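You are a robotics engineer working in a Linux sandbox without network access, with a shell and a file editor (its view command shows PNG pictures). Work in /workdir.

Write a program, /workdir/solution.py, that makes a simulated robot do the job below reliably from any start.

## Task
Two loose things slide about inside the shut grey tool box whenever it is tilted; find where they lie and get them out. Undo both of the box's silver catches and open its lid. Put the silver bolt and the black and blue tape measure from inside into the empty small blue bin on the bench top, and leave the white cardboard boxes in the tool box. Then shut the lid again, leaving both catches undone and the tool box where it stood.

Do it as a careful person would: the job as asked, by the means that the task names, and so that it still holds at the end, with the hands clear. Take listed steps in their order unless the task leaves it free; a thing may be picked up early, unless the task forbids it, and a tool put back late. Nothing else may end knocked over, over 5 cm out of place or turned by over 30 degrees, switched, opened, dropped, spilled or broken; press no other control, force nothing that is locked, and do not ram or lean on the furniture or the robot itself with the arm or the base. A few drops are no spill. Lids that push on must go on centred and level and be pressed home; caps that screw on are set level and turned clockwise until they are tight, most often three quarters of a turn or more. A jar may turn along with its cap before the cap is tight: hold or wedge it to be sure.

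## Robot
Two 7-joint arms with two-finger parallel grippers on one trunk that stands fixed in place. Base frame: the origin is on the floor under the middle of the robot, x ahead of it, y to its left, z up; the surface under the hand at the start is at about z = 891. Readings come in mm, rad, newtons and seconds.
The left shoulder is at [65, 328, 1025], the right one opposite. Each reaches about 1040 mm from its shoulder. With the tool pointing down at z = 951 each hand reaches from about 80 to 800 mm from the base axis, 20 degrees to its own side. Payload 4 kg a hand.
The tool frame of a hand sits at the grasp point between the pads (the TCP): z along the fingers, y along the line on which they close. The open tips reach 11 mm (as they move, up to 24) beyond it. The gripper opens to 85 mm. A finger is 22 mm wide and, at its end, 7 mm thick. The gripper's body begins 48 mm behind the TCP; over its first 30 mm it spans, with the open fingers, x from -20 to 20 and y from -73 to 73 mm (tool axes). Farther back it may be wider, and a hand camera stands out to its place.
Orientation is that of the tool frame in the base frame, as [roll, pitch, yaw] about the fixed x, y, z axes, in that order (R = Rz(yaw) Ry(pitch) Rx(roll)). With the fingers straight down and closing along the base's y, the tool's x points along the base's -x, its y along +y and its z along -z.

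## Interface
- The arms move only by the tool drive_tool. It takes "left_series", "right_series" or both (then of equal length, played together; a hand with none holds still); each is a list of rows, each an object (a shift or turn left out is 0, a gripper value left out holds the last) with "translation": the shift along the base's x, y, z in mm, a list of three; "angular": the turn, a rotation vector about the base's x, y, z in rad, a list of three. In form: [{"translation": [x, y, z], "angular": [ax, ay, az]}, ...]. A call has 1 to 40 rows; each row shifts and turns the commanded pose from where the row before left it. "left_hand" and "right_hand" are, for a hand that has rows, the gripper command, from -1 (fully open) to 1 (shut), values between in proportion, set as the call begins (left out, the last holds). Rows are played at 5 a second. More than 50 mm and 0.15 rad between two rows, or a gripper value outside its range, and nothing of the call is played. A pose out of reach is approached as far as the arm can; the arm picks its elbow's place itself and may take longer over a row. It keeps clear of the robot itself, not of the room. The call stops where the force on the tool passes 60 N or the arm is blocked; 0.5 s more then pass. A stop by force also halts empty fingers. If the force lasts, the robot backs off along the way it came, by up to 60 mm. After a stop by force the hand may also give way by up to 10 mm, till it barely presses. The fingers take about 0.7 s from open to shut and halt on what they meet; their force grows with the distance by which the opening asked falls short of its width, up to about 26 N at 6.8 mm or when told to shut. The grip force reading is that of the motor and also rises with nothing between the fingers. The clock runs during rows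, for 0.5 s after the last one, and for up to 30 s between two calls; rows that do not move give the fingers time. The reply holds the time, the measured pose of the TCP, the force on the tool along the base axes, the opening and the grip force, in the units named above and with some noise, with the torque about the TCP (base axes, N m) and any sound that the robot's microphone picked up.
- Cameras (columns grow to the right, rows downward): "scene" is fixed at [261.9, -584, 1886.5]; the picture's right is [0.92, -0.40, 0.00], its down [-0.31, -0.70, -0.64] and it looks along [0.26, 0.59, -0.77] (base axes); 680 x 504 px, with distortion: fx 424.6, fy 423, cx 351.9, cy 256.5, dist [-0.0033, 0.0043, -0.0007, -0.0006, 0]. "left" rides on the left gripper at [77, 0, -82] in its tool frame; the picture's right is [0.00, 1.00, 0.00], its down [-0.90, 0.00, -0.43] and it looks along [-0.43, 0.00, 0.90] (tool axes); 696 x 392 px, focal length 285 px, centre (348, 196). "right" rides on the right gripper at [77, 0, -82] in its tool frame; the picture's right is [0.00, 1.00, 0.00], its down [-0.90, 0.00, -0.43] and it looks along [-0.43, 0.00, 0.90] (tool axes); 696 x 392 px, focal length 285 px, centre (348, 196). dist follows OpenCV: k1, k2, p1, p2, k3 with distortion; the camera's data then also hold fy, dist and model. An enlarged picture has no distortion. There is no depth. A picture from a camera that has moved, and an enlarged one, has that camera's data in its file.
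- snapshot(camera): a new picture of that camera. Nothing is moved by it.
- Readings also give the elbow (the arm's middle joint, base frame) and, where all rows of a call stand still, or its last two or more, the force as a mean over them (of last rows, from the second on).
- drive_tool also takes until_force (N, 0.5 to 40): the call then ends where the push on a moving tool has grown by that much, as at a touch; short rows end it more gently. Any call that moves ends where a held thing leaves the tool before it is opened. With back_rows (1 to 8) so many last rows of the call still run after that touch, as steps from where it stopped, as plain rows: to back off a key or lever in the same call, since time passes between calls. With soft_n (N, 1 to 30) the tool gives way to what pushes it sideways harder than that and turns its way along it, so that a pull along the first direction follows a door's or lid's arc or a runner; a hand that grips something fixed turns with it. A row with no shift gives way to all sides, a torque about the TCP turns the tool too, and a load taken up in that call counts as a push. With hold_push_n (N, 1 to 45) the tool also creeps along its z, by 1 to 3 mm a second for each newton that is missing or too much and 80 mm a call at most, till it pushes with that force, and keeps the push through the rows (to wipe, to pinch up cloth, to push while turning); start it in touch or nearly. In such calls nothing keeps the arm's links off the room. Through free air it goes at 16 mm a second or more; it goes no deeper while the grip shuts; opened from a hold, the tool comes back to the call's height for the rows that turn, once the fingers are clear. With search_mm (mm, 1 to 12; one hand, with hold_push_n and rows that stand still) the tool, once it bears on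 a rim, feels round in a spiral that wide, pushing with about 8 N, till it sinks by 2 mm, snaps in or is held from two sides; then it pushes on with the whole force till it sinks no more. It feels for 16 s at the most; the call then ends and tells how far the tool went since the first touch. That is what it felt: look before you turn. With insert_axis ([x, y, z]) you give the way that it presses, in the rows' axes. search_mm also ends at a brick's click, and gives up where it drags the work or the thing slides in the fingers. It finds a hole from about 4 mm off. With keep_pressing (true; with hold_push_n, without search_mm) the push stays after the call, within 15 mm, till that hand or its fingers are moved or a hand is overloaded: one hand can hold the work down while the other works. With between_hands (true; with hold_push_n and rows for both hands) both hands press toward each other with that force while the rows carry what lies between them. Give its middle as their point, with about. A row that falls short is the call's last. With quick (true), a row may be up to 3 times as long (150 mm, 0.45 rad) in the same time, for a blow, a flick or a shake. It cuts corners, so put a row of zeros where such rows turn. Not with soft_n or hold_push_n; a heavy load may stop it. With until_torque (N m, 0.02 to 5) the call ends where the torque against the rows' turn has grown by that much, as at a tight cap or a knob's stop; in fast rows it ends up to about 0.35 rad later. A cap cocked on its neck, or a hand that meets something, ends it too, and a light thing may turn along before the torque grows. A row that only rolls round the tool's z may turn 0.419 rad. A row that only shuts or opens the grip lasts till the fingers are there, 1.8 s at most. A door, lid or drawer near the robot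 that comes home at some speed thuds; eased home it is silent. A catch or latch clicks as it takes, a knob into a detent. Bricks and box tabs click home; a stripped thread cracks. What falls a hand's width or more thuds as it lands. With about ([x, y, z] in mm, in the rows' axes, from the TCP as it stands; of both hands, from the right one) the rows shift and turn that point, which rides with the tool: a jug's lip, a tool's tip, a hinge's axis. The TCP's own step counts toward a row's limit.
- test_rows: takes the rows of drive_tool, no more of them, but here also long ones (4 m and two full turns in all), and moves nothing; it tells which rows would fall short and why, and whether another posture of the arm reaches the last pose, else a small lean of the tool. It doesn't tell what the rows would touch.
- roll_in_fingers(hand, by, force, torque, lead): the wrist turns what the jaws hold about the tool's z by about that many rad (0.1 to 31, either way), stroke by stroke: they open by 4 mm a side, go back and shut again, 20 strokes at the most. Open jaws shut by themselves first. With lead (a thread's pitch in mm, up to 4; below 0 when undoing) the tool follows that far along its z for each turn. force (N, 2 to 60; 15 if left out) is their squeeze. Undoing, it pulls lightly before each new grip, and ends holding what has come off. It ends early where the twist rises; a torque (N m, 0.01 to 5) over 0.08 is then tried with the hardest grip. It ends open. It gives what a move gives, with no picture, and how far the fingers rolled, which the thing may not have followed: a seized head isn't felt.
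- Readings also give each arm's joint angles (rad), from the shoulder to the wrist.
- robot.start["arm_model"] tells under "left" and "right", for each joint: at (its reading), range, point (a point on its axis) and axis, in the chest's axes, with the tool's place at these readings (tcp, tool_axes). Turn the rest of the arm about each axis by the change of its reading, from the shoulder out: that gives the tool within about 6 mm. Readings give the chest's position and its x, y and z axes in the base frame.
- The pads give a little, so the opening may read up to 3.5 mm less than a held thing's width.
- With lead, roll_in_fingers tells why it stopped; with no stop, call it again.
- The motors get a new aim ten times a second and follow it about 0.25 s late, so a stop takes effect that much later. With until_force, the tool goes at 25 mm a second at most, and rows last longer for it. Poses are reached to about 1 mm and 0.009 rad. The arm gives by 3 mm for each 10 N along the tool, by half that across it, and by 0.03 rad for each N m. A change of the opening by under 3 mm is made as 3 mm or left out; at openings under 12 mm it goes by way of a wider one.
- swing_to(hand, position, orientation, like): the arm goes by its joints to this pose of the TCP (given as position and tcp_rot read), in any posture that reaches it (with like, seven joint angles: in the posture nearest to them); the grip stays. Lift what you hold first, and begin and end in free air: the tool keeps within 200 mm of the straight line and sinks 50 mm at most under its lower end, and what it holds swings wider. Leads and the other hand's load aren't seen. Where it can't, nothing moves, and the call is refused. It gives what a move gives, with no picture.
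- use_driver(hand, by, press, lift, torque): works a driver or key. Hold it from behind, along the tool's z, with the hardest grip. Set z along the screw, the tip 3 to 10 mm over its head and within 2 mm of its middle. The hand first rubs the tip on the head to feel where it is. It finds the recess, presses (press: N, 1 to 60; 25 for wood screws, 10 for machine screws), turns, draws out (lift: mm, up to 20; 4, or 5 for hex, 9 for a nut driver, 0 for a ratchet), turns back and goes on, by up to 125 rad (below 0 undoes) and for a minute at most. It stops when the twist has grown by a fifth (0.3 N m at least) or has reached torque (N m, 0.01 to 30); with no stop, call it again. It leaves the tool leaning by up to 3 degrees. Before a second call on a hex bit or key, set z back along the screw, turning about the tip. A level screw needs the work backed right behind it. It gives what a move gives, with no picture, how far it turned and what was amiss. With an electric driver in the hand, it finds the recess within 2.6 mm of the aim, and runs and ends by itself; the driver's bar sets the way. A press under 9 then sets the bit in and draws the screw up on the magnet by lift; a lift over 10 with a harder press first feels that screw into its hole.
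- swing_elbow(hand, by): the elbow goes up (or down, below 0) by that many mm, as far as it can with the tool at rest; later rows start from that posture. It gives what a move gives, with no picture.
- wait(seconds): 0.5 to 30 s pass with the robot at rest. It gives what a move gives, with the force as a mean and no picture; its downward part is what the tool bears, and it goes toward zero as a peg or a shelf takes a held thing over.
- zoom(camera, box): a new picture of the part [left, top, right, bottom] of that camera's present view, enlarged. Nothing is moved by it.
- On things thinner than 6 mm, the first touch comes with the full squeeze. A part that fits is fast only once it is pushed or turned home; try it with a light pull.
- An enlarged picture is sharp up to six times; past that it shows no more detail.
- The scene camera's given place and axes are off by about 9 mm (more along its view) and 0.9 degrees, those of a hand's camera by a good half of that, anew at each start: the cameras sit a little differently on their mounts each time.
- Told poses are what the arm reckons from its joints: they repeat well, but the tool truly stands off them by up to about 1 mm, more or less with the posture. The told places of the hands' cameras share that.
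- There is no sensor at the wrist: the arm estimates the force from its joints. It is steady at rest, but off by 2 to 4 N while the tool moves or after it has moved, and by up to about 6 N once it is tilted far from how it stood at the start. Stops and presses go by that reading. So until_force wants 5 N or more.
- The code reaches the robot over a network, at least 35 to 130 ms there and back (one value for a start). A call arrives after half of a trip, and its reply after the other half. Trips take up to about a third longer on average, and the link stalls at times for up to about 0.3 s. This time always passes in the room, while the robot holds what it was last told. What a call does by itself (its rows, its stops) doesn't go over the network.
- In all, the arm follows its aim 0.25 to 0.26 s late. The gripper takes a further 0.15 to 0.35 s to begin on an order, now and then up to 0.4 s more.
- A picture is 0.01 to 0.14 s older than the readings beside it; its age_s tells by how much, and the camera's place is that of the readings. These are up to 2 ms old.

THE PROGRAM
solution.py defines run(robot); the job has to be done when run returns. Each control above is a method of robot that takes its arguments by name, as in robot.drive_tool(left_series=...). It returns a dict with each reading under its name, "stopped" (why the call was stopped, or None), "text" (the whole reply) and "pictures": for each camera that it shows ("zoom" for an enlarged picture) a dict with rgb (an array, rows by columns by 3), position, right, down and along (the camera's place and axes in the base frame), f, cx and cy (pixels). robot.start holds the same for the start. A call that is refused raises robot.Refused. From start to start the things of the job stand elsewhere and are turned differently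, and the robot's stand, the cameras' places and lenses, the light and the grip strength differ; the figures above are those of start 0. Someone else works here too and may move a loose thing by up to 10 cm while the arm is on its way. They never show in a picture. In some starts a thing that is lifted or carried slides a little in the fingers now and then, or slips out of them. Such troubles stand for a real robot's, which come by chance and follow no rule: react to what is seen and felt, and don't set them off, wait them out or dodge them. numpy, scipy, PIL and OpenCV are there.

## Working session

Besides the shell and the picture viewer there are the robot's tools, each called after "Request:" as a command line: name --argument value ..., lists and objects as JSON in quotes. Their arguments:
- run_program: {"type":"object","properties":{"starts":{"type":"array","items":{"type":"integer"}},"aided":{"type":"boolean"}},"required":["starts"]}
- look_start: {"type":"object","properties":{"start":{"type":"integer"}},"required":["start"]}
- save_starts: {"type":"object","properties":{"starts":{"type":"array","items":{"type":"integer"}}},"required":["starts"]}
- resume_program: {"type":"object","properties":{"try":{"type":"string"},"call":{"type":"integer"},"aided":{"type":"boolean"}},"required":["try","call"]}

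Start 0 reads:
clock: 0.0
left_position: [373.9, 334.8, 1129.6]
left_tcp_rot: [-3.142, 0.002, 3.14]
left_ft_force: [0.0, 0.0, 0.0]
left_ft_torque: [0.0, 0.0, 0.0]
left_finger_gap: 85.2
left_finger_force: 0.0
left_joint angles: [1.871, -0.543, 1.185, 1.62, 0.506, 1.723, 2.484]
left_elbow: [132.1, 529.9, 1388.1]
right_position: [374.1, -335.7, 1129.5]
right_tcp_rot: [3.141, 0.002, 3.14]
right_ft_force: [0.0, 0.0, 0.0]
right_ft_torque: [0.0, 0.0, 0.0]
right_finger_gap: 85.2
right_finger_force: 0.0
right_joint angles: [-1.229, 0.44, -1.773, 1.567, 0.433, 1.658, 2.615]
right_elbow: [106.0, -498.1, 1408.0]
chest position: [-0.2, 0.2, 1024.8]
chest axes: [[1.0, 0.0, 0.0], [0.0, 1.0, 0.0], [0.0, 0.0, 1.0]]
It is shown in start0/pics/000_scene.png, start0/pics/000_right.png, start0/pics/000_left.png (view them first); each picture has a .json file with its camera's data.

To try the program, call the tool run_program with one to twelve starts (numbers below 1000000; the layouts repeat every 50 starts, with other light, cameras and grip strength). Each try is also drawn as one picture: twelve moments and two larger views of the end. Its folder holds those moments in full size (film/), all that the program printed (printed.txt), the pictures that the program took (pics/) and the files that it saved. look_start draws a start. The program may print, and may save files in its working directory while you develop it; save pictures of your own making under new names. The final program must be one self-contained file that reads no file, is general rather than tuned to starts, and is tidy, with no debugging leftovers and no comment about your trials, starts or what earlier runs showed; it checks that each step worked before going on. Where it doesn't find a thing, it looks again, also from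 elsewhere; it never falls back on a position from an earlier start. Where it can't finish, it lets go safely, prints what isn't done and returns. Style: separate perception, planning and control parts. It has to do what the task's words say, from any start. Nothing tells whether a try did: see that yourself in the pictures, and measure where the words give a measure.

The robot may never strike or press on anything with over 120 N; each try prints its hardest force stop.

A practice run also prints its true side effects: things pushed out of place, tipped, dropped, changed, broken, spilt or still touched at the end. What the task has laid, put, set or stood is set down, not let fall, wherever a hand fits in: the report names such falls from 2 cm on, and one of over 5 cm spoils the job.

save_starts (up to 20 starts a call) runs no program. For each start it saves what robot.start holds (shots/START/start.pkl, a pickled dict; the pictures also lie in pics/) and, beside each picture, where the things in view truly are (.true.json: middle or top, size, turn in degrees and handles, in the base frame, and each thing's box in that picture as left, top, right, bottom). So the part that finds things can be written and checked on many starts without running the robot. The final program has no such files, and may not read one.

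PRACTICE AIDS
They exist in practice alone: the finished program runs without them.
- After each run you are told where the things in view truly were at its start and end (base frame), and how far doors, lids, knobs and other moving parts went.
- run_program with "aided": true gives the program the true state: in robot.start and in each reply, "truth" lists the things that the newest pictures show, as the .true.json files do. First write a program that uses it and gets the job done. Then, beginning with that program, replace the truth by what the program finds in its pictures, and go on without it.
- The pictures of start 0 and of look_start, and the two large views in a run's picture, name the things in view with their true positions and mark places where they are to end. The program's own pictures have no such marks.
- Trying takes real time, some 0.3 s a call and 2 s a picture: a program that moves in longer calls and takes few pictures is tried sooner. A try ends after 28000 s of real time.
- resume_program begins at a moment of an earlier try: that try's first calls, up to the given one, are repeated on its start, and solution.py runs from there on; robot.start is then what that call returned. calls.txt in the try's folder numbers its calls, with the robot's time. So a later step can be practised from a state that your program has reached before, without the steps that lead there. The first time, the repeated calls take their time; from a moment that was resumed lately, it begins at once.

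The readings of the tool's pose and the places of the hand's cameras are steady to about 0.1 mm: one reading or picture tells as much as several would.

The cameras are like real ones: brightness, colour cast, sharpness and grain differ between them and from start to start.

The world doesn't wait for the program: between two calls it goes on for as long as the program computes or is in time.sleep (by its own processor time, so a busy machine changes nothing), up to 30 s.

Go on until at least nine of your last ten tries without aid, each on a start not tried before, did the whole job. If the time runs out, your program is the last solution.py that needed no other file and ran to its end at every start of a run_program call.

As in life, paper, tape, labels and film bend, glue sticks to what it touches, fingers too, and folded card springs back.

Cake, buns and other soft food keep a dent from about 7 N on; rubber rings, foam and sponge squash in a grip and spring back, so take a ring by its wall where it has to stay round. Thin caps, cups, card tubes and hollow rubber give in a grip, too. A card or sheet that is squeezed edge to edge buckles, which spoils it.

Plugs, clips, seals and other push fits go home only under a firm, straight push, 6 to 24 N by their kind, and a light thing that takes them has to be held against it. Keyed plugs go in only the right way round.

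```bash
cd /workdir; ls -laR . | head -50; cat start0/pics/*.json; nproc; free -g; python3 -c "import cv2, scipy, numpy; print(cv2.__version__, scipy.__version__, numpy.__version__)"; pip list 2>/dev/null
```

```text
.:
total 16
drwxr-xr-x  4 agent agent 4096 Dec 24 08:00 .
drwxr-xr-x 22 root  root  4096 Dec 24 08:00 ..
drwxr-xr-x  2 agent agent 4096 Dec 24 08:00 pics
drwxr-xr-x  3 agent agent 4096 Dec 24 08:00 start0

./pics:
total 8
drwxr-xr-x 2 agent agent 4096 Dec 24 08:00 .
drwxr-xr-x 4 agent agent 4096 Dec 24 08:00 ..

./start0:
total 12
drwxr-xr-x 3 agent agent 4096 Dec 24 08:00 .
drwxr-xr-x 4 agent agent 4096 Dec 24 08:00 ..
drwxr-xr-x 2 agent agent 4096 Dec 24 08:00 pics

./start0/pics:
total 1188
drwxr-xr-x 2 agent agent   4096 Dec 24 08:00 .
drwxr-xr-x 3 agent agent   4096 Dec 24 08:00 ..
-rw-r--r-- 1 agent agent    191 Jan  1  1970 000_left.json
-rw-r--r-- 1 agent agent 344238 Jan  1  1970 000_left.png
-rw-r--r-- 1 agent agent    195 Jan  1  1970 000_right.json
-rw-r--r-- 1 agent agent 355306 Jan  1  1970 000_right.png
-rw-r--r-- 1 agent agent    277 Jan  1  1970 000_scene.json
-rw-r--r-- 1 agent agent 488691 Jan  1  1970 000_scene.png
{"position": [296.4, 334.7, 1211.9], "right": [0.0023, 1.0, 0.0], "down": [0.9016, -0.0021, 0.4326], "along": [0.4326, -0.0011, -0.9016], "f": 284.6, "cx": 348.0, "cy": 196.0, "age_s": 0.036}{"position": [297.4, -335.3, 1211.1], "right": [0.0029, 1.0, 0.0012], "down": [0.9016, -0.0031, 0.4326], "along": [0.4326, -0.0001, -0.9016], "f": 284.6, "cx": 348.0, "cy": 196.0, "age_s": 0.024}{"position": [261.9, -584.0, 1886.5], "right": [0.9164, -0.4003, 0.0], "down": [-0.3072, -0.7033, -0.6411], "along": [0.2566, 0.5875, -0.7675], "f": 424.6, "cx": 351.9, "cy": 256.5, "fy": 423.0, "dist": [-0.0033, 0.0043, -0.0007, -0.0006, 0], "model":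 "radial", "age_s": 0.036}2
               total        used        free      shared  buff/cache   available
Mem:               3           0           3           0           0           3
Swap:              0           0           0
4.12.0 1.16.1 2.3.5
```

View /workdir/start0/pics/000_scene.png

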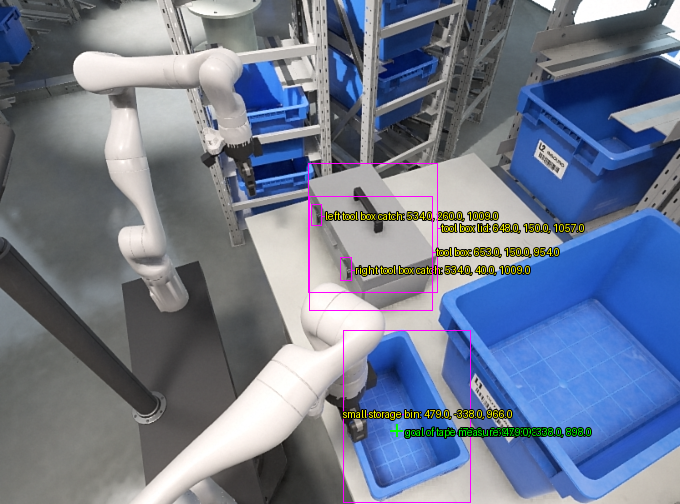

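View /workdir/start0/pics/000_right.png

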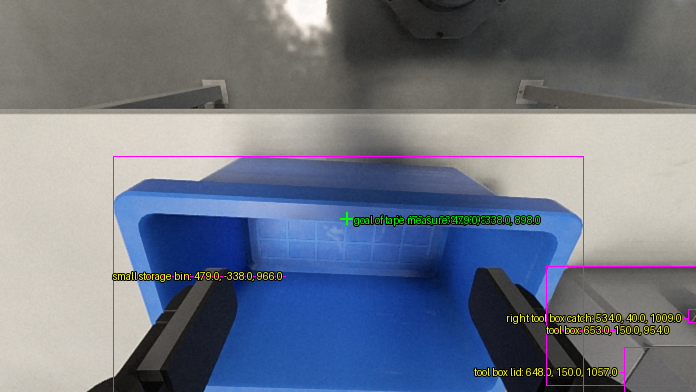

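View /workdir/start0/pics/000_left.png

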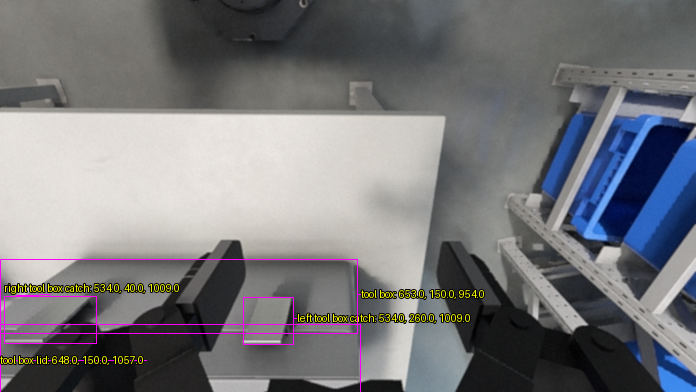

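Request:
save_starts --starts '[0,1,2,3,4,5,6,7,8,9,10,11,12,13,14,15,16,17,18,19]'

```text
shots/0: start.pkl, pics/000_scene.true.json, pics/000_right.true.json, pics/000_left.true.json
shots/1: start.pkl, pics/000_scene.true.json, pics/000_right.true.json, pics/000_left.true.json
shots/2: start.pkl, pics/000_scene.true.json, pics/000_right.true.json, pics/000_left.true.json
shots/3: start.pkl, pics/000_scene.true.json, pics/000_right.true.json, pics/000_left.true.json
shots/4: start.pkl, pics/000_scene.true.json, pics/000_right.true.json, pics/000_left.true.json
shots/5: start.pkl, pics/000_scene.true.json, pics/000_right.true.json, pics/000_left.true.json
shots/6: start.pkl, pics/000_scene.true.json, pics/000_right.true.json, pics/000_left.true.json
shots/7: start.pkl, pics/000_scene.true.json, pics/000_right.true.json, pics/000_left.true.json
shots/8: start.pkl, pics/000_scene.true.json, pics/000_right.true.json, pics/000_left.true.json
shots/9: start.pkl, pics/000_scene.true.json, pics/000_right.true.json, pics/000_left.true.json
shots/10: start.pkl, pics/000_scene.true.json, pics/000_right.true.json, pics/000_left.true.json
shots/11: start.pkl, pics/000_scene.true.json, pics/000_right.true.json, pics/000_left.true.json
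shots/12: start.pkl, pics/000_scene.true.json, pics/000_right.true.json, pics/000_left.true.json
shots/13: start.pkl, pics/000_scene.true.json, pics/000_right.true.json, pics/000_left.true.json
shots/14: start.pkl, pics/000_scene.true.json, pics/000_right.true.json, pics/000_left.true.json
shots/15: start.pkl, pics/000_scene.true.json, pics/000_right.true.json, pics/000_left.true.json
shots/16: start.pkl, pics/000_scene.true.json, pics/000_right.true.json, pics/000_left.true.json
shots/17: start.pkl, pics/000_scene.true.json, pics/000_right.true.json, pics/000_left.true.json
shots/18: start.pkl, pics/000_scene.true.json, pics/000_right.true.json, pics/000_left.true.json
shots/19: start.pkl, pics/000_scene.true.json, pics/000_right.true.json, pics/000_left.true.json
```

```bash
cd /workdir; ls -R shots | head -30; cat shots/0/pics/*scene*.true.json; python3 -c "
import pickle
d=pickle.load(open('shots/0/start.pkl','rb'))
for k,v in d.items():
    if k!='pictures': print(k,v)
for k,v in d['pictures'].items():
    print(k,{a:b for a,b in v.items() if a!='rgb'})
"
```

```text
shots:
0
1
10
11
12
13
14
15
16
17
18
19
2
3
4
5
6
7
8
9

shots/0:
pics
start.pkl

shots/0/pics:
000_left.json
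000_left.png
000_left.true.json
{"time_s": 0.0, "things": [{"name": "left tool box catch", "centre": [534.0, 260.0, 1009.0], "handles": [[532.0, 260.0, 1033.0]], "moves": "turns", "axis": [0.0, -1.0, 0.0], "pivot": [544.0, 260.0, 985.0], "now": 0.0, "shut_open": [0.0, 80.0], "box": [311, 204, 321, 225]}, {"name": "right tool box catch", "centre": [534.0, 40.0, 1009.0], "handles": [[532.0, 40.0, 1033.0]], "moves": "turns", "axis": [0.0, -1.0, 0.0], "pivot": [544.0, 40.0, 985.0], "now": 0.0, "shut_open": [0.0, 80.0], "box": [340, 257, 351, 280]}, {"name": "tool box lid", "centre": [648.0, 150.0, 1057.0], "handles": [[537.0, 150.0, 1023.0]], "moves": "turns", "axis": [0.0, 1.0, 0.0], "pivot": [757.0, 150.0, 1015.0], "now": -0.0, "shut_open": [0.0, 105.0], "box": [308, 163, 437, 292]}, {"name": "small storage bin", "centre": [479.0, -338.0, 966.0], "size": [200.0, 300.0, 150.0], "yaw": 177.0, "tilt": 0, "foot_top_z": [891.0, 1041.0], "handles": [[488.0, -190.0, 1020.0], [470.0, -486.0, 1020.0]], "box": [343, 330, 470, 502]}, {"name": "tool box", "centre": [653.0, 150.0, 954.0], "size": [400.0, 215.0, 127.0], "yaw": -90.0, "tilt": 0, "foot_top_z": [891.0, 1018.0], "box": [309, 196, 432, 310]}]}stopped None
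text clock: 0.0
left_position: [373.9, 334.8, 1129.6]
left_tcp_rot: [-3.142, 0.002, 3.14]
left_ft_force: [0.0, 0.0, 0.0]
left_ft_torque: [0.0, 0.0, 0.0]
left_finger_gap: 85.2
left_finger_force: 0.0
left_joint angles: [1.871, -0.543, 1.185, 1.62, 0.506, 1.723, 2.484]
left_elbow: [132.1, 529.9, 1388.1]
right_position: [374.1, -335.7, 1129.5]
right_tcp_rot: [3.141, 0.002, 3.14]
right_ft_force: [0.0, 0.0, 0.0]
right_ft_torque: [0.0, 0.0, 0.0]
right_finger_gap: 85.2
right_finger_force: 0.0
right_joint angles: [-1.229, 0.44, -1.773, 1.567, 0.433, 1.658, 2.615]
right_elbow: [106.0, -498.1, 1408.0]
chest position: [-0.2, 0.2, 1024.8]
chest axes: [[1.0, 0.0, 0.0], [0.0, 1.0, 0.0], [0.0, 0.0, 1.0]]
clock 0.0
left_position [373.9, 334.8, 1129.6]
left_tcp_rot [-3.142, 0.002, 3.14]
left_ft_force [0.0, 0.0, 0.0]
left_ft_torque [0.0, 0.0, 0.0]
left_finger_gap 85.2
left_finger_force 0.0
left_joint angles [1.871, -0.543, 1.185, 1.62, 0.506, 1.723, 2.484]
left_elbow [132.1, 529.9, 1388.1]
right_position [374.1, -335.7, 1129.5]
right_tcp_rot [3.141, 0.002, 3.14]
right_ft_force [0.0, 0.0, 0.0]
right_ft_torque [0.0, 0.0, 0.0]
right_finger_gap 85.2
right_finger_force 0.0
right_joint angles [-1.229, 0.44, -1.773, 1.567, 0.433, 1.658, 2.615]
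right_elbow [106.0, -498.1, 1408.0]
chest position [-0.2, 0.2, 1024.8]
chest axes [[1.0, 0.0, 0.0], [0.0, 1.0, 0.0], [0.0, 0.0, 1.0]]
arm_model {'left': {'at': [1.87169, -0.54245, 1.1849, 1.61897, 0.50597, 1.72247, 2.48378], 'range': [[-3.05433, 3.05433], [-2.19911, 2.19911], [-3.05433, 3.05433], [0.03491, 2.53073], [-3.05433, 3.05433], [-2.04204, 2.04204], [-3.05433, 3.05433]], 'point': [[60.0, 330.0, -128.4], [65.1, 328.4, 0.0], [103.4, 430.2, 180.2], [131.8, 529.9, 363.4], [290.8, 399.5, 398.3], [373.4, 335.2, 414.5], [373.6, 335.0, 247.0]], 'axis': [[0.0, 0.0, -1.0], [0.9551, -0.2964, 0.0], [0.153, 0.4931, 0.8564], [0.5947, 0.6462, -0.4783], [0.781, -0.6055, 0.1529], [0.6127, 0.7903, 0.0007], [0.0018, -0.0005, -1.0]], 'slides': [False, False, False, False, False, False, False], 'tcp': [373.9, 334.9, 105.0], 'tool_axes': [[-1.0, 0.0016, -0.0018], [0.0016, 1.0, -0.0005], [0.0018, -0.0005, -1.0]]}, 'right': {'at': [-1.22871, 0.44017, -1.77395, 1.56678, 0.43267, 1.65859, 2.61485], 'range': [[-3.05433, 3.05433], [-2.19911, 2.19911], [-3.05433, 3.05433], [0.03491, 2.53073], [-3.05433, 3.05433], [-2.04204, 2.04204], [-3.05433, 3.05433]], 'point': [[60.0, -330.0, -128.4], [54.9, -331.8, 0.0], [79.0, -418.4, 190.3], [106.0, -497.9, 383.3], [282.5, -389.1, 404.7], [373.7, -336.0, 414.1], [374.0, -335.8, 246.7]], 'axis': [[0.0, 0.0, 1.0], [0.9421, 0.3354, 0.0], [-0.1429, 0.4014, -0.9047], [-0.4874, 0.767, 0.4173], [-0.862, -0.4989, -0.0896], [-0.5009, 0.8655, -0.0004], [-0.0019, -0.0007, 1.0]], 'slides': [False, False, False, False, False, False, False], 'tcp': [374.2, -335.7, 104.6], 'tool_axes': [[-1.0, 0.0021, -0.0019], [0.0021, 1.0, 0.0007], [0.0019, 0.0007, -1.0]]}}
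scene {'position': array([ 261.9, -584. , 1886.5]), 'right': array([ 0.9164, -0.4003,  0.    ]), 'down': array([-0.3072, -0.7033, -0.6411]), 'along': array([ 0.2566,  0.5875, -0.7675]), 'f': 424.6, 'cx': 351.9, 'cy': 256.5, 'fy': 423.0, 'dist': array([-0.0033,  0.0043, -0.0007, -0.0006,  0.    ]), 'model': 'radial', 'age_s': 0.036}
right {'position': array([ 297.4, -335.3, 1211.1]), 'right': array([0.0029, 1.    , 0.0012]), 'down': array([ 0.9016, -0.0031,  0.4326]), 'along': array([ 4.326e-01, -1.000e-04, -9.016e-01]), 'f': 284.6, 'cx': 348.0, 'cy': 196.0, 'age_s': 0.024}
left {'position': array([ 296.4,  334.7, 1211.9]), 'right': array([0.0023, 1.    , 0.    ]), 'down': array([ 0.9016, -0.0021,  0.4326]), 'along': array([ 0.4326, -0.0011, -0.9016]), 'f': 284.6, 'cx': 348.0, 'cy': 196.0, 'age_s': 0.036}
```

Request:
save_starts --starts '[20,21,22,23,24,25,26,27,28,29,30,31,32,33,34,35,36,37,38,39]'

```text
shots/20: start.pkl, pics/000_scene.true.json, pics/000_right.true.json, pics/000_left.true.json
shots/21: start.pkl, pics/000_scene.true.json, pics/000_right.true.json, pics/000_left.true.json
shots/22: start.pkl, pics/000_scene.true.json, pics/000_right.true.json, pics/000_left.true.json
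shots/23: start.pkl, pics/000_scene.true.json, pics/000_right.true.json, pics/000_left.true.json
shots/24: start.pkl, pics/000_scene.true.json, pics/000_right.true.json, pics/000_left.true.json
shots/25: start.pkl, pics/000_scene.true.json, pics/000_right.true.json, pics/000_left.true.json
shots/26: start.pkl, pics/000_scene.true.json, pics/000_right.true.json, pics/000_left.true.json
shots/27: start.pkl, pics/000_scene.true.json, pics/000_right.true.json, pics/000_left.true.json
shots/28: start.pkl, pics/000_scene.true.json, pics/000_right.true.json, pics/000_left.true.json
shots/29: start.pkl, pics/000_scene.true.json, pics/000_right.true.json, pics/000_left.true.json
shots/30: start.pkl, pics/000_scene.true.json, pics/000_right.true.json, pics/000_left.true.json
shots/31: start.pkl, pics/000_scene.true.json, pics/000_right.true.json, pics/000_left.true.json
shots/32: start.pkl, pics/000_scene.true.json, pics/000_right.true.json, pics/000_left.true.json
shots/33: start.pkl, pics/000_scene.true.json, pics/000_right.true.json, pics/000_left.true.json
shots/34: start.pkl, pics/000_scene.true.json, pics/000_right.true.json, pics/000_left.true.json
shots/35: start.pkl, pics/000_scene.true.json, pics/000_right.true.json, pics/000_left.true.json
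shots/36: start.pkl, pics/000_scene.true.json, pics/000_right.true.json, pics/000_left.true.json
shots/37: start.pkl, pics/000_scene.true.json, pics/000_right.true.json, pics/000_left.true.json
shots/38: start.pkl, pics/000_scene.true.json, pics/000_right.true.json, pics/000_left.true.json
shots/39: start.pkl, pics/000_scene.true.json, pics/000_right.true.json, pics/000_left.true.json
```

```bash
cd /workdir; cat > summ.py <<'E'
import json,pickle,glob,numpy as np
for s in range(50):
    try: d=pickle.load(open(f'shots/{s}/start.pkl','rb'))
    except: continue
    T={}
    for f in glob.glob(f'shots/{s}/pics/*.true.json'):
        for t in json.load(open(f))['things']: T[t['name']]=t
    b=T.get('tool box');n=T.get('small storage bin')
    print(s,'box',b['centre'],b['size'],b['yaw'],b['foot_top_z'],'bin',n and (n['centre'],n['size'],n['yaw']),[k for k in T if k not in('tool box','small storage bin','tool box lid','left tool box catch','right tool box catch')])
    c=T['left tool box catch'];r=T['right tool box catch']; l=T['tool box lid']
    print('     ',c['pivot'],r['pivot'],c['handles'],l['pivot'],l['centre'],l['shut_open'],'cam',d['pictures']['scene']['position'],d['left_position'],d['chest position'])
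E
python3 summ.py
python3 -c "
from PIL import Image
for k in range(2):
    im=Image.new('RGB',(680*3,504*3))
    for i in range(9):
        im.paste(Image.open(f'shots/{k*9+i}/pics/000_scene.png'),(680*(i%3),504*(i//3)))
    im.save(f'm{k}.png')
"
```

```text
0 box [653.0, 150.0, 954.0] [400.0, 215.0, 127.0] -90.0 [891.0, 1018.0] bin ([479.0, -338.0, 966.0], [200.0, 300.0, 150.0], 177.0) []
      [544.0, 260.0, 985.0] [544.0, 40.0, 985.0] [[532.0, 260.0, 1033.0]] [757.0, 150.0, 1015.0] [648.0, 150.0, 1057.0] [0.0, 105.0] cam [ 261.9 -584.  1886.5] [373.9, 334.8, 1129.6] [-0.2, 0.2, 1024.8]
1 box [653.0, 200.0, 954.0] [400.0, 215.0, 127.0] -90.0 [891.0, 1018.0] bin ([470.0, -388.0, 966.0], [200.0, 300.0, 150.0], 10.0) []
      [544.0, 310.0, 985.0] [544.0, 90.0, 985.0] [[532.0, 310.0, 1033.0]] [757.0, 200.0, 1015.0] [648.0, 200.0, 1057.0] [0.0, 105.0] cam [ 402.8  655.1 1725.8] [373.8, 335.3, 1129.3] [-0.0, 0.0, 1024.9]
2 box [553.0, 200.0, 954.0] [400.0, 215.0, 127.0] -90.0 [891.0, 1018.0] bin ([345.0, -317.0, 966.0], [200.0, 300.0, 150.0], 168.0) []
      [444.0, 310.0, 985.0] [444.0, 90.0, 985.0] [[432.0, 310.0, 1033.0]] [657.0, 200.0, 1015.0] [548.0, 200.0, 1057.0] [0.0, 105.0] cam [-129.2  220.5 1866.2] [373.7, 335.3, 1129.2] [-0.1, 0.1, 1024.8]
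3 box [553.0, 200.0, 954.0] [400.0, 215.0, 127.0] -90.0 [891.0, 1018.0] bin ([331.0, -326.0, 966.0], [200.0, 300.0, 150.0], -3.0) []
      [444.0, 310.0, 985.0] [444.0, 90.0, 985.0] [[432.0, 310.0, 1033.0]] [657.0, 200.0, 1015.0] [548.0, 200.0, 1057.0] [0.0, 105.0] cam [ 302.4 -630.9 1909.4] [374.0, 335.4, 1129.3] [-0.0, -0.1, 1024.8]
4 box [603.0, 200.0, 954.0] [400.0, 215.0, 127.0] -90.0 [891.0, 1018.0] bin ([423.0, -210.0, 966.0], [200.0, 300.0, 150.0], -13.0) []
      [494.0, 310.0, 985.0] [494.0, 90.0, 985.0] [[482.0, 310.0, 1033.0]] [707.0, 200.0, 1015.0] [598.0, 200.0, 1057.0] [0.0, 105.0] cam [ 332.6 -861.6 2092.8] [373.9, 335.7, 1129.1] [0.0, -0.1, 1024.7]Traceback (most recent call last):
  File "/workdir/summ.py", line 9, in <module>
    print(s,'box',b['centre'],b['size'],b['yaw'],b['foot_top_z'],'bin',n and (n['centre'],n['size'],n['yaw']),[k for k in T if k not in('tool box','small storage bin','tool box lid','left tool box catch','right tool box catch')])
                  ~^^^^^^^^^^
TypeError: 'NoneType' object is not subscriptable
```

```bash
cd /workdir; cat > summ.py <<'E'
import json,pickle,glob,numpy as np
for s in range(50):
    try: d=pickle.load(open(f'shots/{s}/start.pkl','rb'))
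    except: continue
    T={}
    for f in glob.glob(f'shots/{s}/pics/*.true.json'):
        for t in json.load(open(f))['things']: T[t['name']]=t
    b=T.get('tool box');n=T.get('small storage bin')
    print(s,'box',b and (b['centre'],b['size'],b['yaw'],b['foot_top_z']),'bin',n and (n['centre'],n['size'],n['yaw']),[k for k in T if k not in('tool box','small storage bin','tool box lid','left tool box catch','right tool box catch')])
    c=T.get('left tool box catch',{});r=T.get('right tool box catch',{}); l=T.get('tool box lid',{})
    print('     ',c.get('pivot'),r.get('pivot'),l.get('pivot'),l.get('axis'),'cam',d['pictures']['scene']['position'],d['left_position'])
E
python3 summ.py
```

```text
0 box ([653.0, 150.0, 954.0], [400.0, 215.0, 127.0], -90.0, [891.0, 1018.0]) bin ([479.0, -338.0, 966.0], [200.0, 300.0, 150.0], 177.0) []
      [544.0, 260.0, 985.0] [544.0, 40.0, 985.0] [757.0, 150.0, 1015.0] [0.0, 1.0, 0.0] cam [ 261.9 -584.  1886.5] [373.9, 334.8, 1129.6]
1 box ([653.0, 200.0, 954.0], [400.0, 215.0, 127.0], -90.0, [891.0, 1018.0]) bin ([470.0, -388.0, 966.0], [200.0, 300.0, 150.0], 10.0) []
      [544.0, 310.0, 985.0] [544.0, 90.0, 985.0] [757.0, 200.0, 1015.0] [0.0, 1.0, 0.0] cam [ 402.8  655.1 1725.8] [373.8, 335.3, 1129.3]
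2 box ([553.0, 200.0, 954.0], [400.0, 215.0, 127.0], -90.0, [891.0, 1018.0]) bin ([345.0, -317.0, 966.0], [200.0, 300.0, 150.0], 168.0) []
      [444.0, 310.0, 985.0] [444.0, 90.0, 985.0] [657.0, 200.0, 1015.0] [0.0, 1.0, 0.0] cam [-129.2  220.5 1866.2] [373.7, 335.3, 1129.2]
3 box ([553.0, 200.0, 954.0], [400.0, 215.0, 127.0], -90.0, [891.0, 1018.0]) bin ([331.0, -326.0, 966.0], [200.0, 300.0, 150.0], -3.0) []
      [444.0, 310.0, 985.0] [444.0, 90.0, 985.0] [657.0, 200.0, 1015.0] [0.0, 1.0, 0.0] cam [ 302.4 -630.9 1909.4] [374.0, 335.4, 1129.3]
4 box ([603.0, 200.0, 954.0], [400.0, 215.0, 127.0], -90.0, [891.0, 1018.0]) bin ([423.0, -210.0, 966.0], [200.0, 300.0, 150.0], -13.0) []
      [494.0, 310.0, 985.0] [494.0, 90.0, 985.0] [707.0, 200.0, 1015.0] [0.0, 1.0, 0.0] cam [ 332.6 -861.6 2092.8] [373.9, 335.7, 1129.1]
5 box None bin ([379.0, -175.0, 966.0], [200.0, 300.0, 150.0], 0.0) []
      [494.0, 360.0, 985.0] [494.0, 140.0, 985.0] [707.0, 250.0, 1015.0] [0.0, 1.0, 0.0] cam [ 280.3  773.5 1955.3] [196.5, 642.8, 1129.8]
6 box ([653.0, 150.0, 954.0], [400.0, 215.0, 127.0], -90.0, [891.0, 1018.0]) bin ([478.0, -420.0, 966.0], [200.0, 300.0, 150.0], 6.0) []
      [544.0, 260.0, 985.0] [544.0, 40.0, 985.0] [757.0, 150.0, 1015.0] [0.0, 1.0, 0.0] cam [ 453.6  672.9 1665.7] [373.9, 335.5, 1129.2]
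7 box ([553.0, 200.0, 954.0], [400.0, 215.0, 127.0], -90.0, [891.0, 1018.0]) bin ([362.0, -243.0, 966.0], [200.0, 300.0, 150.0], 2.0) []
      [444.0, 310.0, 985.0] [444.0, 90.0, 985.0] [657.0, 200.0, 1015.0] [0.0, 1.0, 0.0] cam [ 186.6 -743.8 2184.2] [373.6, 335.2, 1129.0]
8 box ([603.0, 150.0, 954.0], [400.0, 215.0, 127.0], -90.0, [891.0, 1018.0]) bin ([434.0, -463.0, 966.0], [200.0, 300.0, 150.0], 6.0) []
      [494.0, 260.0, 985.0] [494.0, 40.0, 985.0] [707.0, 150.0, 1015.0] [0.0, 1.0, 0.0] cam [ 250.1 -648.6 1965.8] [373.1, 335.3, 1129.5]
9 box None bin ([419.0, -169.0, 966.0], [200.0, 300.0, 150.0], -5.0) []
      [494.0, 360.0, 985.0] [494.0, 140.0, 985.0] [707.0, 250.0, 1015.0] [0.0, 1.0, 0.0] cam [ 106.6  698.4 1950.3] [197.3, 642.3, 1129.3]
10 box ([603.0, 200.0, 954.0], [400.0, 215.0, 127.0], -90.0, [891.0, 1018.0]) bin ([429.0, -405.0, 966.0], [200.0, 300.0, 150.0], -1.0) []
      [494.0, 310.0, 985.0] [494.0, 90.0, 985.0] [707.0, 200.0, 1015.0] [0.0, 1.0, 0.0] cam [ 404.8 -920.8 1662.3] [373.2, 335.9, 1128.8]
11 box None bin ([406.0, -334.0, 966.0], [200.0, 300.0, 150.0], -22.0) []
      [494.0, 360.0, 985.0] [494.0, 140.0, 985.0] [707.0, 250.0, 1015.0] [0.0, 1.0, 0.0] cam [ 435.4  955.6 1786.2] [213.9, 639.2, 1129.6]
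12 box ([553.0, 200.0, 954.0], [400.0, 215.0, 127.0], -90.0, [891.0, 1018.0]) bin ([333.0, -380.0, 966.0], [200.0, 300.0, 150.0], -175.0) []
      [444.0, 310.0, 985.0] [444.0, 90.0, 985.0] [657.0, 200.0, 1015.0] [0.0, 1.0, 0.0] cam [ 129.  -957.5 2103.7] [373.7, 335.5, 1129.5]
13 box ([553.0, 250.0, 954.0], [400.0, 215.0, 127.0], -90.0, [891.0, 1018.0]) bin ([352.0, -282.0, 966.0], [200.0, 300.0, 150.0], -160.0) []
      [444.0, 360.0, 985.0] [444.0, 140.0, 985.0] [657.0, 250.0, 1015.0] [0.0, 1.0, 0.0] cam [ 443.2 -648.7 1902.5] [373.8, 335.8, 1129.7]
14 box None bin ([425.0, -266.0, 966.0], [200.0, 300.0, 150.0], 176.0) []
      [494.0, 360.0, 985.0] [494.0, 140.0, 985.0] [707.0, 250.0, 1015.0] [0.0, 1.0, 0.0] cam [ 155.4 -598.6 1881.7] [200.4, 640.9, 1129.9]
15 box ([653.0, 250.0, 954.0], [400.0, 215.0, 127.0], -90.0, [891.0, 1018.0]) bin ([448.0, -269.0, 966.0], [200.0, 300.0, 150.0], -16.0) []
      [544.0, 360.0, 985.0] [544.0, 140.0, 985.0] [757.0, 250.0, 1015.0] [0.0, 1.0, 0.0] cam [ 386.4  536.4 1904.7] [373.9, 336.2, 1128.9]
16 box ([653.0, 250.0, 954.0], [400.0, 215.0, 127.0], -90.0, [891.0, 1018.0]) bin ([449.0, -365.0, 966.0], [200.0, 300.0, 150.0], -168.0) []
      [544.0, 360.0, 985.0] [544.0, 140.0, 985.0] [757.0, 250.0, 1015.0] [0.0, 1.0, 0.0] cam [ 340.3  646.1 1778.5] [373.9, 335.8, 1129.6]
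17 box ([553.0, 200.0, 954.0], [400.0, 215.0, 127.0], -90.0, [891.0, 1018.0]) bin ([350.0, -217.0, 966.0], [200.0, 300.0, 150.0], 166.0) []
      [444.0, 310.0, 985.0] [444.0, 90.0, 985.0] [657.0, 200.0, 1015.0] [0.0, 1.0, 0.0] cam [-287.3  569.2 2019.9] [373.3, 335.5, 1129.4]
18 box ([603.0, 200.0, 954.0], [400.0, 215.0, 127.0], -90.0, [891.0, 1018.0]) bin ([416.0, -224.0, 966.0], [200.0, 300.0, 150.0], 174.0) []
      [494.0, 310.0, 985.0] [494.0, 90.0, 985.0] [707.0, 200.0, 1015.0] [0.0, 1.0, 0.0] cam [ 319.  -575.8 1874.7] [373.9, 335.2, 1129.6]
19 box ([603.0, 150.0, 954.0], [400.0, 215.0, 127.0], -90.0, [891.0, 1018.0]) bin ([414.0, -353.0, 966.0], [200.0, 300.0, 150.0], 7.0) []
      [494.0, 260.0, 985.0] [494.0, 40.0, 985.0] [707.0, 150.0, 1015.0] [0.0, 1.0, 0.0] cam [ 398.4  607.7 1757.7] [373.4, 335.7, 1129.5]
20 box ([639.0, 215.0, 954.0], [400.0, 215.0, 127.0], -45.0, [891.0, 1018.0]) bin ([789.0, -242.0, 966.0], [200.0, 300.0, 150.0], -128.0) []
      [484.0, 215.0, 985.0] [640.0, 60.0, 985.0] [712.0, 288.0, 1015.0] [-0.71, 0.71, 0.0] cam [ 881.7 -556.9 1911.2] [373.7, 335.3, 1129.4]
21 box ([603.0, 150.0, 954.0], [400.0, 215.0, 127.0], -90.0, [891.0, 1018.0]) bin ([422.0, -304.0, 966.0], [200.0, 300.0, 150.0], 10.0) []
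      [494.0, 260.0, 985.0] [494.0, 40.0, 985.0] [707.0, 150.0, 1015.0] [0.0, 1.0, 0.0] cam [ 261.5 -563.1 1901.1] [373.5, 334.5, 1128.8]
22 box ([653.0, 200.0, 954.0], [400.0, 215.0, 127.0], -90.0, [891.0, 1018.0]) bin ([461.0, -380.0, 966.0], [200.0, 300.0, 150.0], 180.0) []
      [544.0, 310.0, 985.0] [544.0, 90.0, 985.0] [757.0, 200.0, 1015.0] [0.0, 1.0, 0.0] cam [ 421.8  820.2 2082.3] [373.4, 335.2, 1129.7]
23 box ([603.0, 200.0, 954.0], [400.0, 215.0, 127.0], -90.0, [891.0, 1018.0]) bin ([404.0, -330.0, 966.0], [200.0, 300.0, 150.0], -179.0) []
      [494.0, 310.0, 985.0] [494.0, 90.0, 985.0] [707.0, 200.0, 1015.0] [0.0, 1.0, 0.0] cam [ 503.7 -747.7 1812.2] [373.8, 335.2, 1129.3]
24 box ([553.0, 250.0, 954.0], [400.0, 215.0, 127.0], -90.0, [891.0, 1018.0]) bin ([360.0, -144.0, 966.0], [200.0, 300.0, 150.0], -162.0) []
      [444.0, 360.0, 985.0] [444.0, 140.0, 985.0] [657.0, 250.0, 1015.0] [0.0, 1.0, 0.0] cam [ 294.8 -854.6 2075.3] [373.9, 335.0, 1129.3]
25 box ([603.0, 200.0, 954.0], [400.0, 215.0, 127.0], -90.0, [891.0, 1018.0]) bin ([430.0, -245.0, 966.0], [200.0, 300.0, 150.0], -8.0) []
      [494.0, 310.0, 985.0] [494.0, 90.0, 985.0] [707.0, 200.0, 1015.0] [0.0, 1.0, 0.0] cam [ 405.4 -995.3 1985.6] [374.1, 334.7, 1129.3]
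26 box ([603.0, 200.0, 954.0], [400.0, 215.0, 127.0], -90.0, [891.0, 1018.0]) bin ([412.0, -294.0, 966.0], [200.0, 300.0, 150.0], 7.0) []
      [494.0, 310.0, 985.0] [494.0, 90.0, 985.0] [707.0, 200.0, 1015.0] [0.0, 1.0, 0.0] cam [ 173.7 -549.9 1899.7] [373.9, 335.4, 1129.1]
27 box ([285.0, 639.0, 954.0], [400.0, 215.0, 127.0], -45.0, [891.0, 1018.0]) bin ([530.0, 126.0, 966.0], [200.0, 300.0, 150.0], 37.0) []
      [130.0, 640.0, 985.0] [286.0, 484.0, 985.0] [359.0, 712.0, 1015.0] [-0.71, 0.71, 0.0] cam [ 923.2 -398.7 1716.3] [62.6, 673.6, 1128.9]
28 box ([553.0, 150.0, 954.0], [400.0, 215.0, 127.0], -90.0, [891.0, 1018.0]) bin ([352.0, -337.0, 966.0], [200.0, 300.0, 150.0], -163.0) []
      [444.0, 260.0, 985.0] [444.0, 40.0, 985.0] [657.0, 150.0, 1015.0] [0.0, 1.0, 0.0] cam [ -86.3 -811.2 2076.8] [373.9, 335.9, 1128.8]
29 box ([653.0, 200.0, 954.0], [400.0, 215.0, 127.0], -90.0, [891.0, 1018.0]) bin ([474.0, -432.0, 966.0], [200.0, 300.0, 150.0], -175.0) []
      [544.0, 310.0, 985.0] [544.0, 90.0, 985.0] [757.0, 200.0, 1015.0] [0.0, 1.0, 0.0] cam [ 446.9  694.6 1664.4] [373.7, 335.1, 1129.1]
30 box ([653.0, 200.0, 954.0], [400.0, 215.0, 127.0], -90.0, [891.0, 1018.0]) bin ([450.0, -260.0, 966.0], [200.0, 300.0, 150.0], -165.0) []
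      [544.0, 310.0, 985.0] [544.0, 90.0, 985.0] [757.0, 200.0, 1015.0] [0.0, 1.0, 0.0] cam [ 409.7 -761.1 1734.7] [373.7, 335.1, 1129.5]
31 box ([603.0, 200.0, 954.0], [400.0, 215.0, 127.0], -90.0, [891.0, 1018.0]) bin ([400.0, -312.0, 966.0], [200.0, 300.0, 150.0], -2.0) []
      [494.0, 310.0, 985.0] [494.0, 90.0, 985.0] [707.0, 200.0, 1015.0] [0.0, 1.0, 0.0] cam [ 454.  -867.3 1626.3] [373.9, 335.1, 1129.5]
32 box ([653.0, 250.0, 954.0], [400.0, 215.0, 127.0], -90.0, [891.0, 1018.0]) bin ([478.0, -219.0, 966.0], [200.0, 300.0, 150.0], 11.0) []
      [544.0, 360.0, 985.0] [544.0, 140.0, 985.0] [757.0, 250.0, 1015.0] [0.0, 1.0, 0.0] cam [ 298.5  653.  1771.5] [373.8, 335.0, 1129.4]
33 box ([653.0, 150.0, 954.0], [400.0, 215.0, 127.0], -90.0, [891.0, 1018.0]) bin ([490.0, -285.0, 966.0], [200.0, 300.0, 150.0], 176.0) []
      [544.0, 260.0, 985.0] [544.0, 40.0, 985.0] [757.0, 150.0, 1015.0] [0.0, 1.0, 0.0] cam [  11.  -738.  2084.3] [374.1, 335.9, 1130.0]
34 box ([603.0, 200.0, 954.0], [400.0, 215.0, 127.0], -90.0, [891.0, 1018.0]) bin ([400.0, -335.0, 966.0], [200.0, 300.0, 150.0], 0.0) []
      [494.0, 310.0, 985.0] [494.0, 90.0, 985.0] [707.0, 200.0, 1015.0] [0.0, 1.0, 0.0] cam [ 278.2 -580.3 1935.4] [374.1, 334.8, 1129.1]
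35 box None bin ([425.0, -242.0, 966.0], [200.0, 300.0, 150.0], 171.0) []
      [494.0, 360.0, 985.0] [494.0, 140.0, 985.0] [707.0, 250.0, 1015.0] [0.0, 1.0, 0.0] cam [ 129.3  783.  1898.9] [200.1, 640.7, 1129.0]
36 box None bin ([427.0, -126.0, 966.0], [200.0, 300.0, 150.0], -8.0) []
      [494.0, 360.0, 985.0] [494.0, 140.0, 985.0] [707.0, 250.0, 1015.0] [0.0, 1.0, 0.0] cam [ 294.1  828.6 1896.6] [194.3, 643.5, 1129.5]
37 box ([553.0, 150.0, 954.0], [400.0, 215.0, 127.0], -90.0, [891.0, 1018.0]) bin ([336.0, -434.0, 966.0], [200.0, 300.0, 150.0], 171.0) []
      [444.0, 260.0, 985.0] [444.0, 40.0, 985.0] [657.0, 150.0, 1015.0] [0.0, 1.0, 0.0] cam [ 420.8 -750.8 1888.4] [374.1, 335.1, 1129.9]
38 box ([553.0, 200.0, 954.0], [400.0, 215.0, 127.0], -90.0, [891.0, 1018.0]) bin ([327.0, -230.0, 966.0], [200.0, 300.0, 150.0], -2.0) []
      [444.0, 310.0, 985.0] [444.0, 90.0, 985.0] [657.0, 200.0, 1015.0] [0.0, 1.0, 0.0] cam [ 303.9 -750.1 2190.2] [374.1, 335.4, 1129.7]
39 box ([603.0, 200.0, 954.0], [400.0, 215.0, 127.0], -90.0, [891.0, 1018.0]) bin ([425.0, -423.0, 966.0], [200.0, 300.0, 150.0], 174.0) []
      [494.0, 310.0, 985.0] [494.0, 90.0, 985.0] [707.0, 200.0, 1015.0] [0.0, 1.0, 0.0] cam [ 233.9 -880.6 2221.1] [373.9, 335.9, 1129.2]
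```

View /workdir/m0.png

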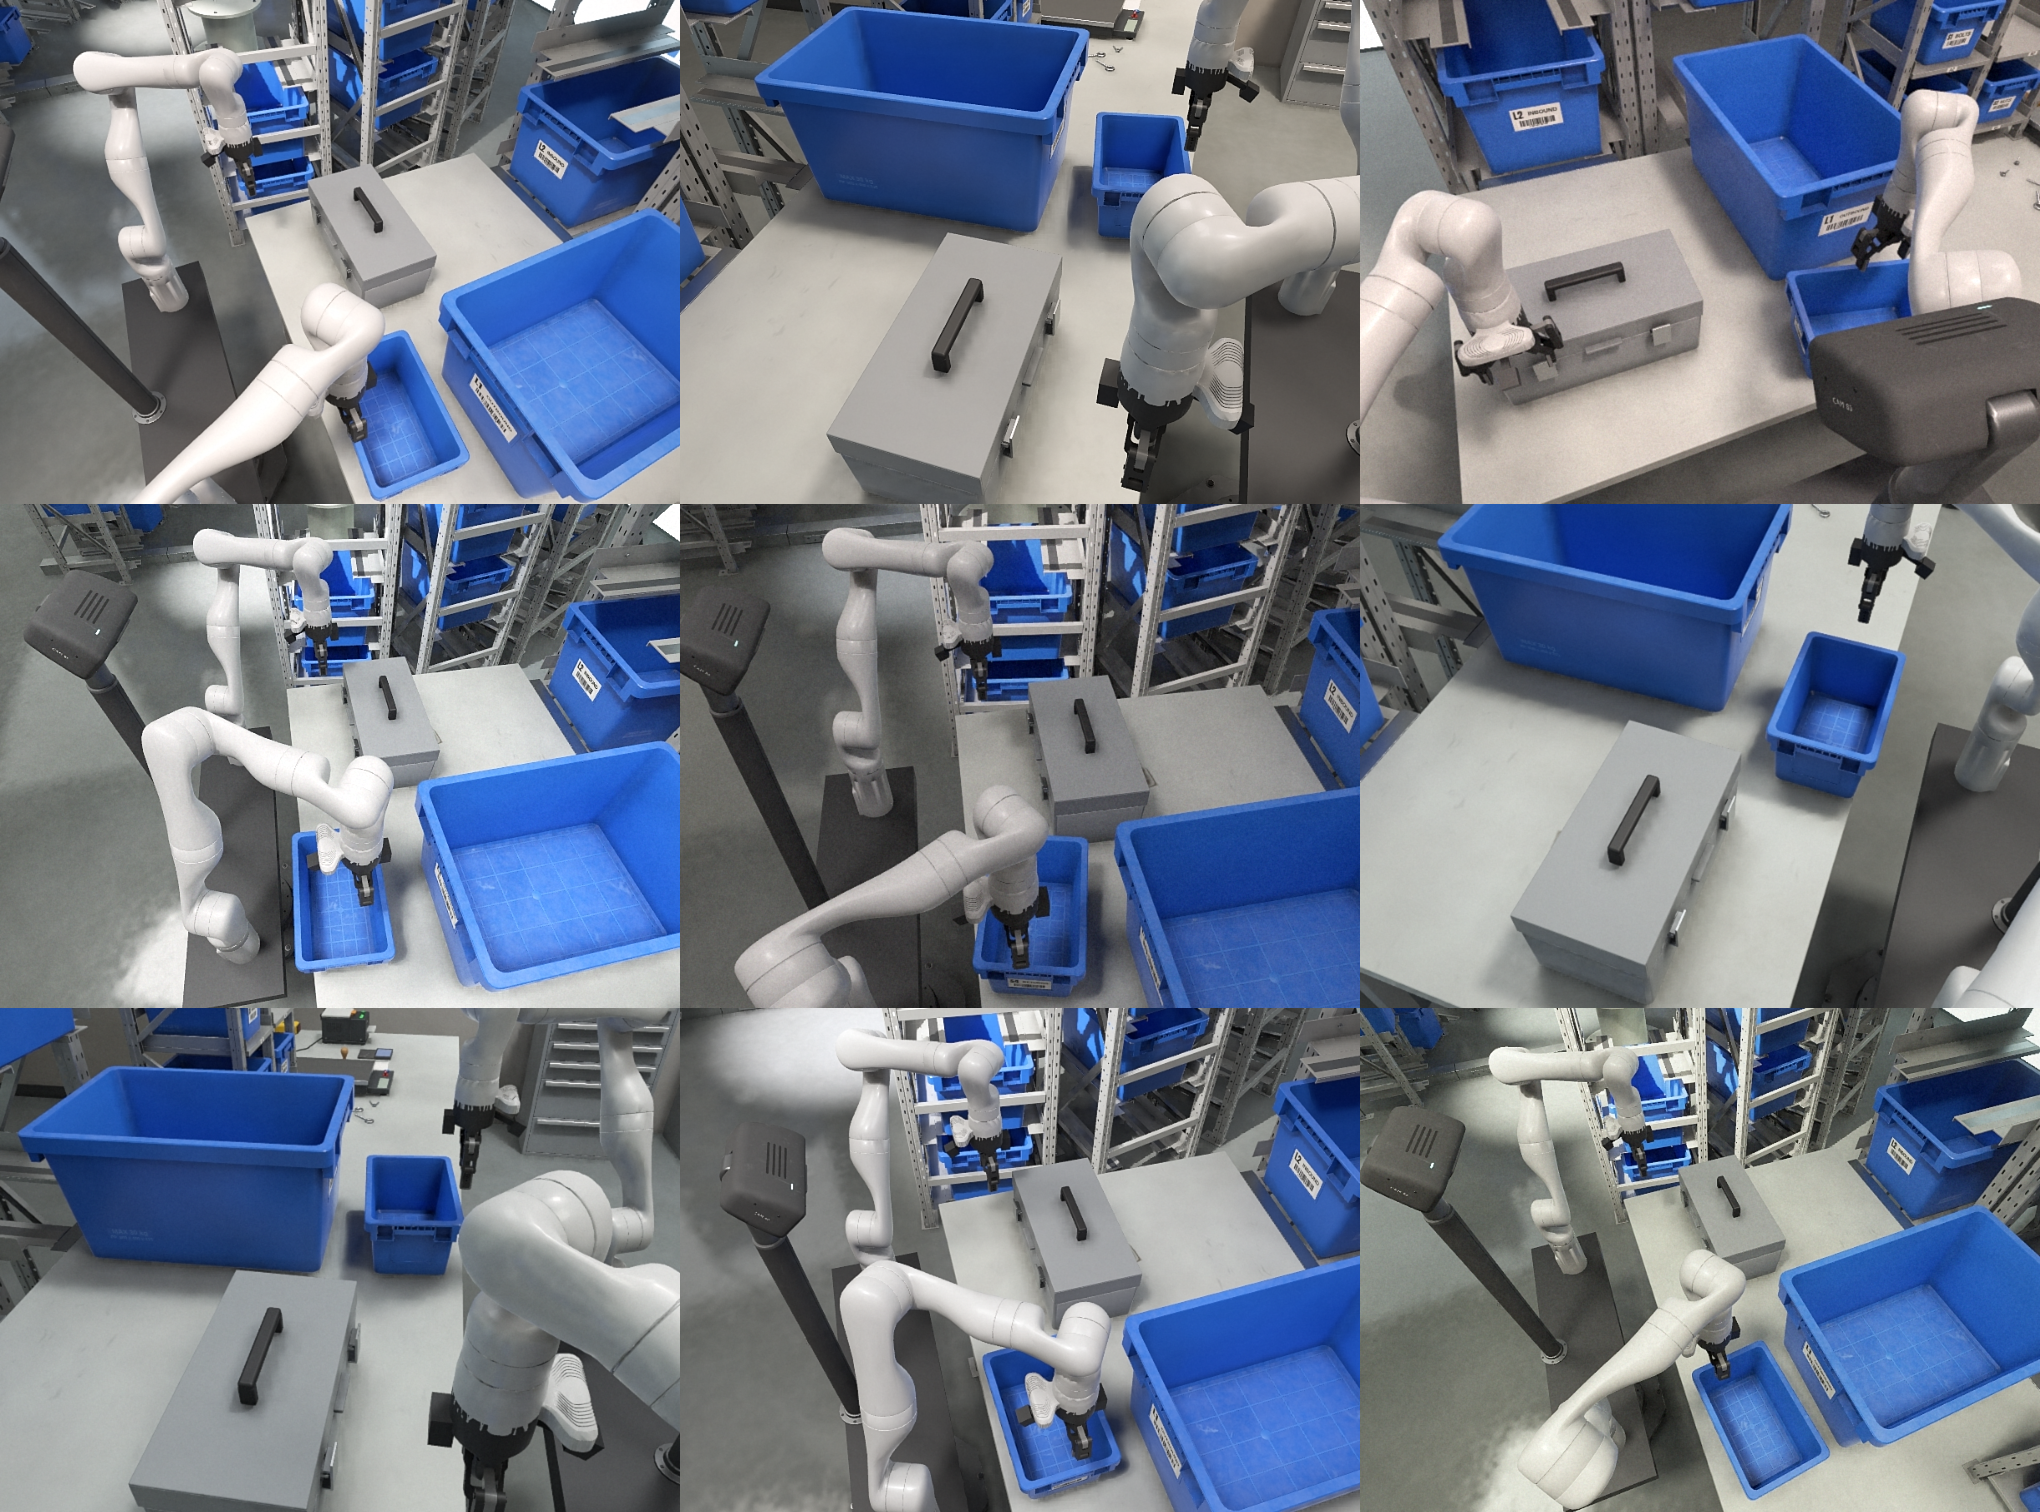

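Request:
save_starts --starts '[40,41,42,43,44,45,46,47,48,49,70,77,120,127,55,59]'

```text
shots/40: start.pkl, pics/000_scene.true.json, pics/000_right.true.json, pics/000_left.true.json
shots/41: start.pkl, pics/000_scene.true.json, pics/000_right.true.json, pics/000_left.true.json
shots/42: start.pkl, pics/000_scene.true.json, pics/000_right.true.json, pics/000_left.true.json
shots/43: start.pkl, pics/000_scene.true.json, pics/000_right.true.json, pics/000_left.true.json
shots/44: start.pkl, pics/000_scene.true.json, pics/000_right.true.json, pics/000_left.true.json
shots/45: start.pkl, pics/000_scene.true.json, pics/000_right.true.json, pics/000_left.true.json
shots/46: start.pkl, pics/000_scene.true.json, pics/000_right.true.json, pics/000_left.true.json
shots/47: start.pkl, pics/000_scene.true.json, pics/000_right.true.json, pics/000_left.true.json
shots/48: start.pkl, pics/000_scene.true.json, pics/000_right.true.json, pics/000_left.true.json
shots/49: start.pkl, pics/000_scene.true.json, pics/000_right.true.json, pics/000_left.true.json
shots/70: start.pkl, pics/000_scene.true.json, pics/000_right.true.json, pics/000_left.true.json
shots/77: start.pkl, pics/000_scene.true.json, pics/000_right.true.json, pics/000_left.true.json
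shots/120: start.pkl, pics/000_scene.true.json, pics/000_right.true.json, pics/000_left.true.json
shots/127: start.pkl, pics/000_scene.true.json, pics/000_right.true.json, pics/000_left.true.json
shots/55: start.pkl, pics/000_scene.true.json, pics/000_right.true.json, pics/000_left.true.json
shots/59: start.pkl, pics/000_scene.true.json, pics/000_right.true.json, pics/000_left.true.json
```

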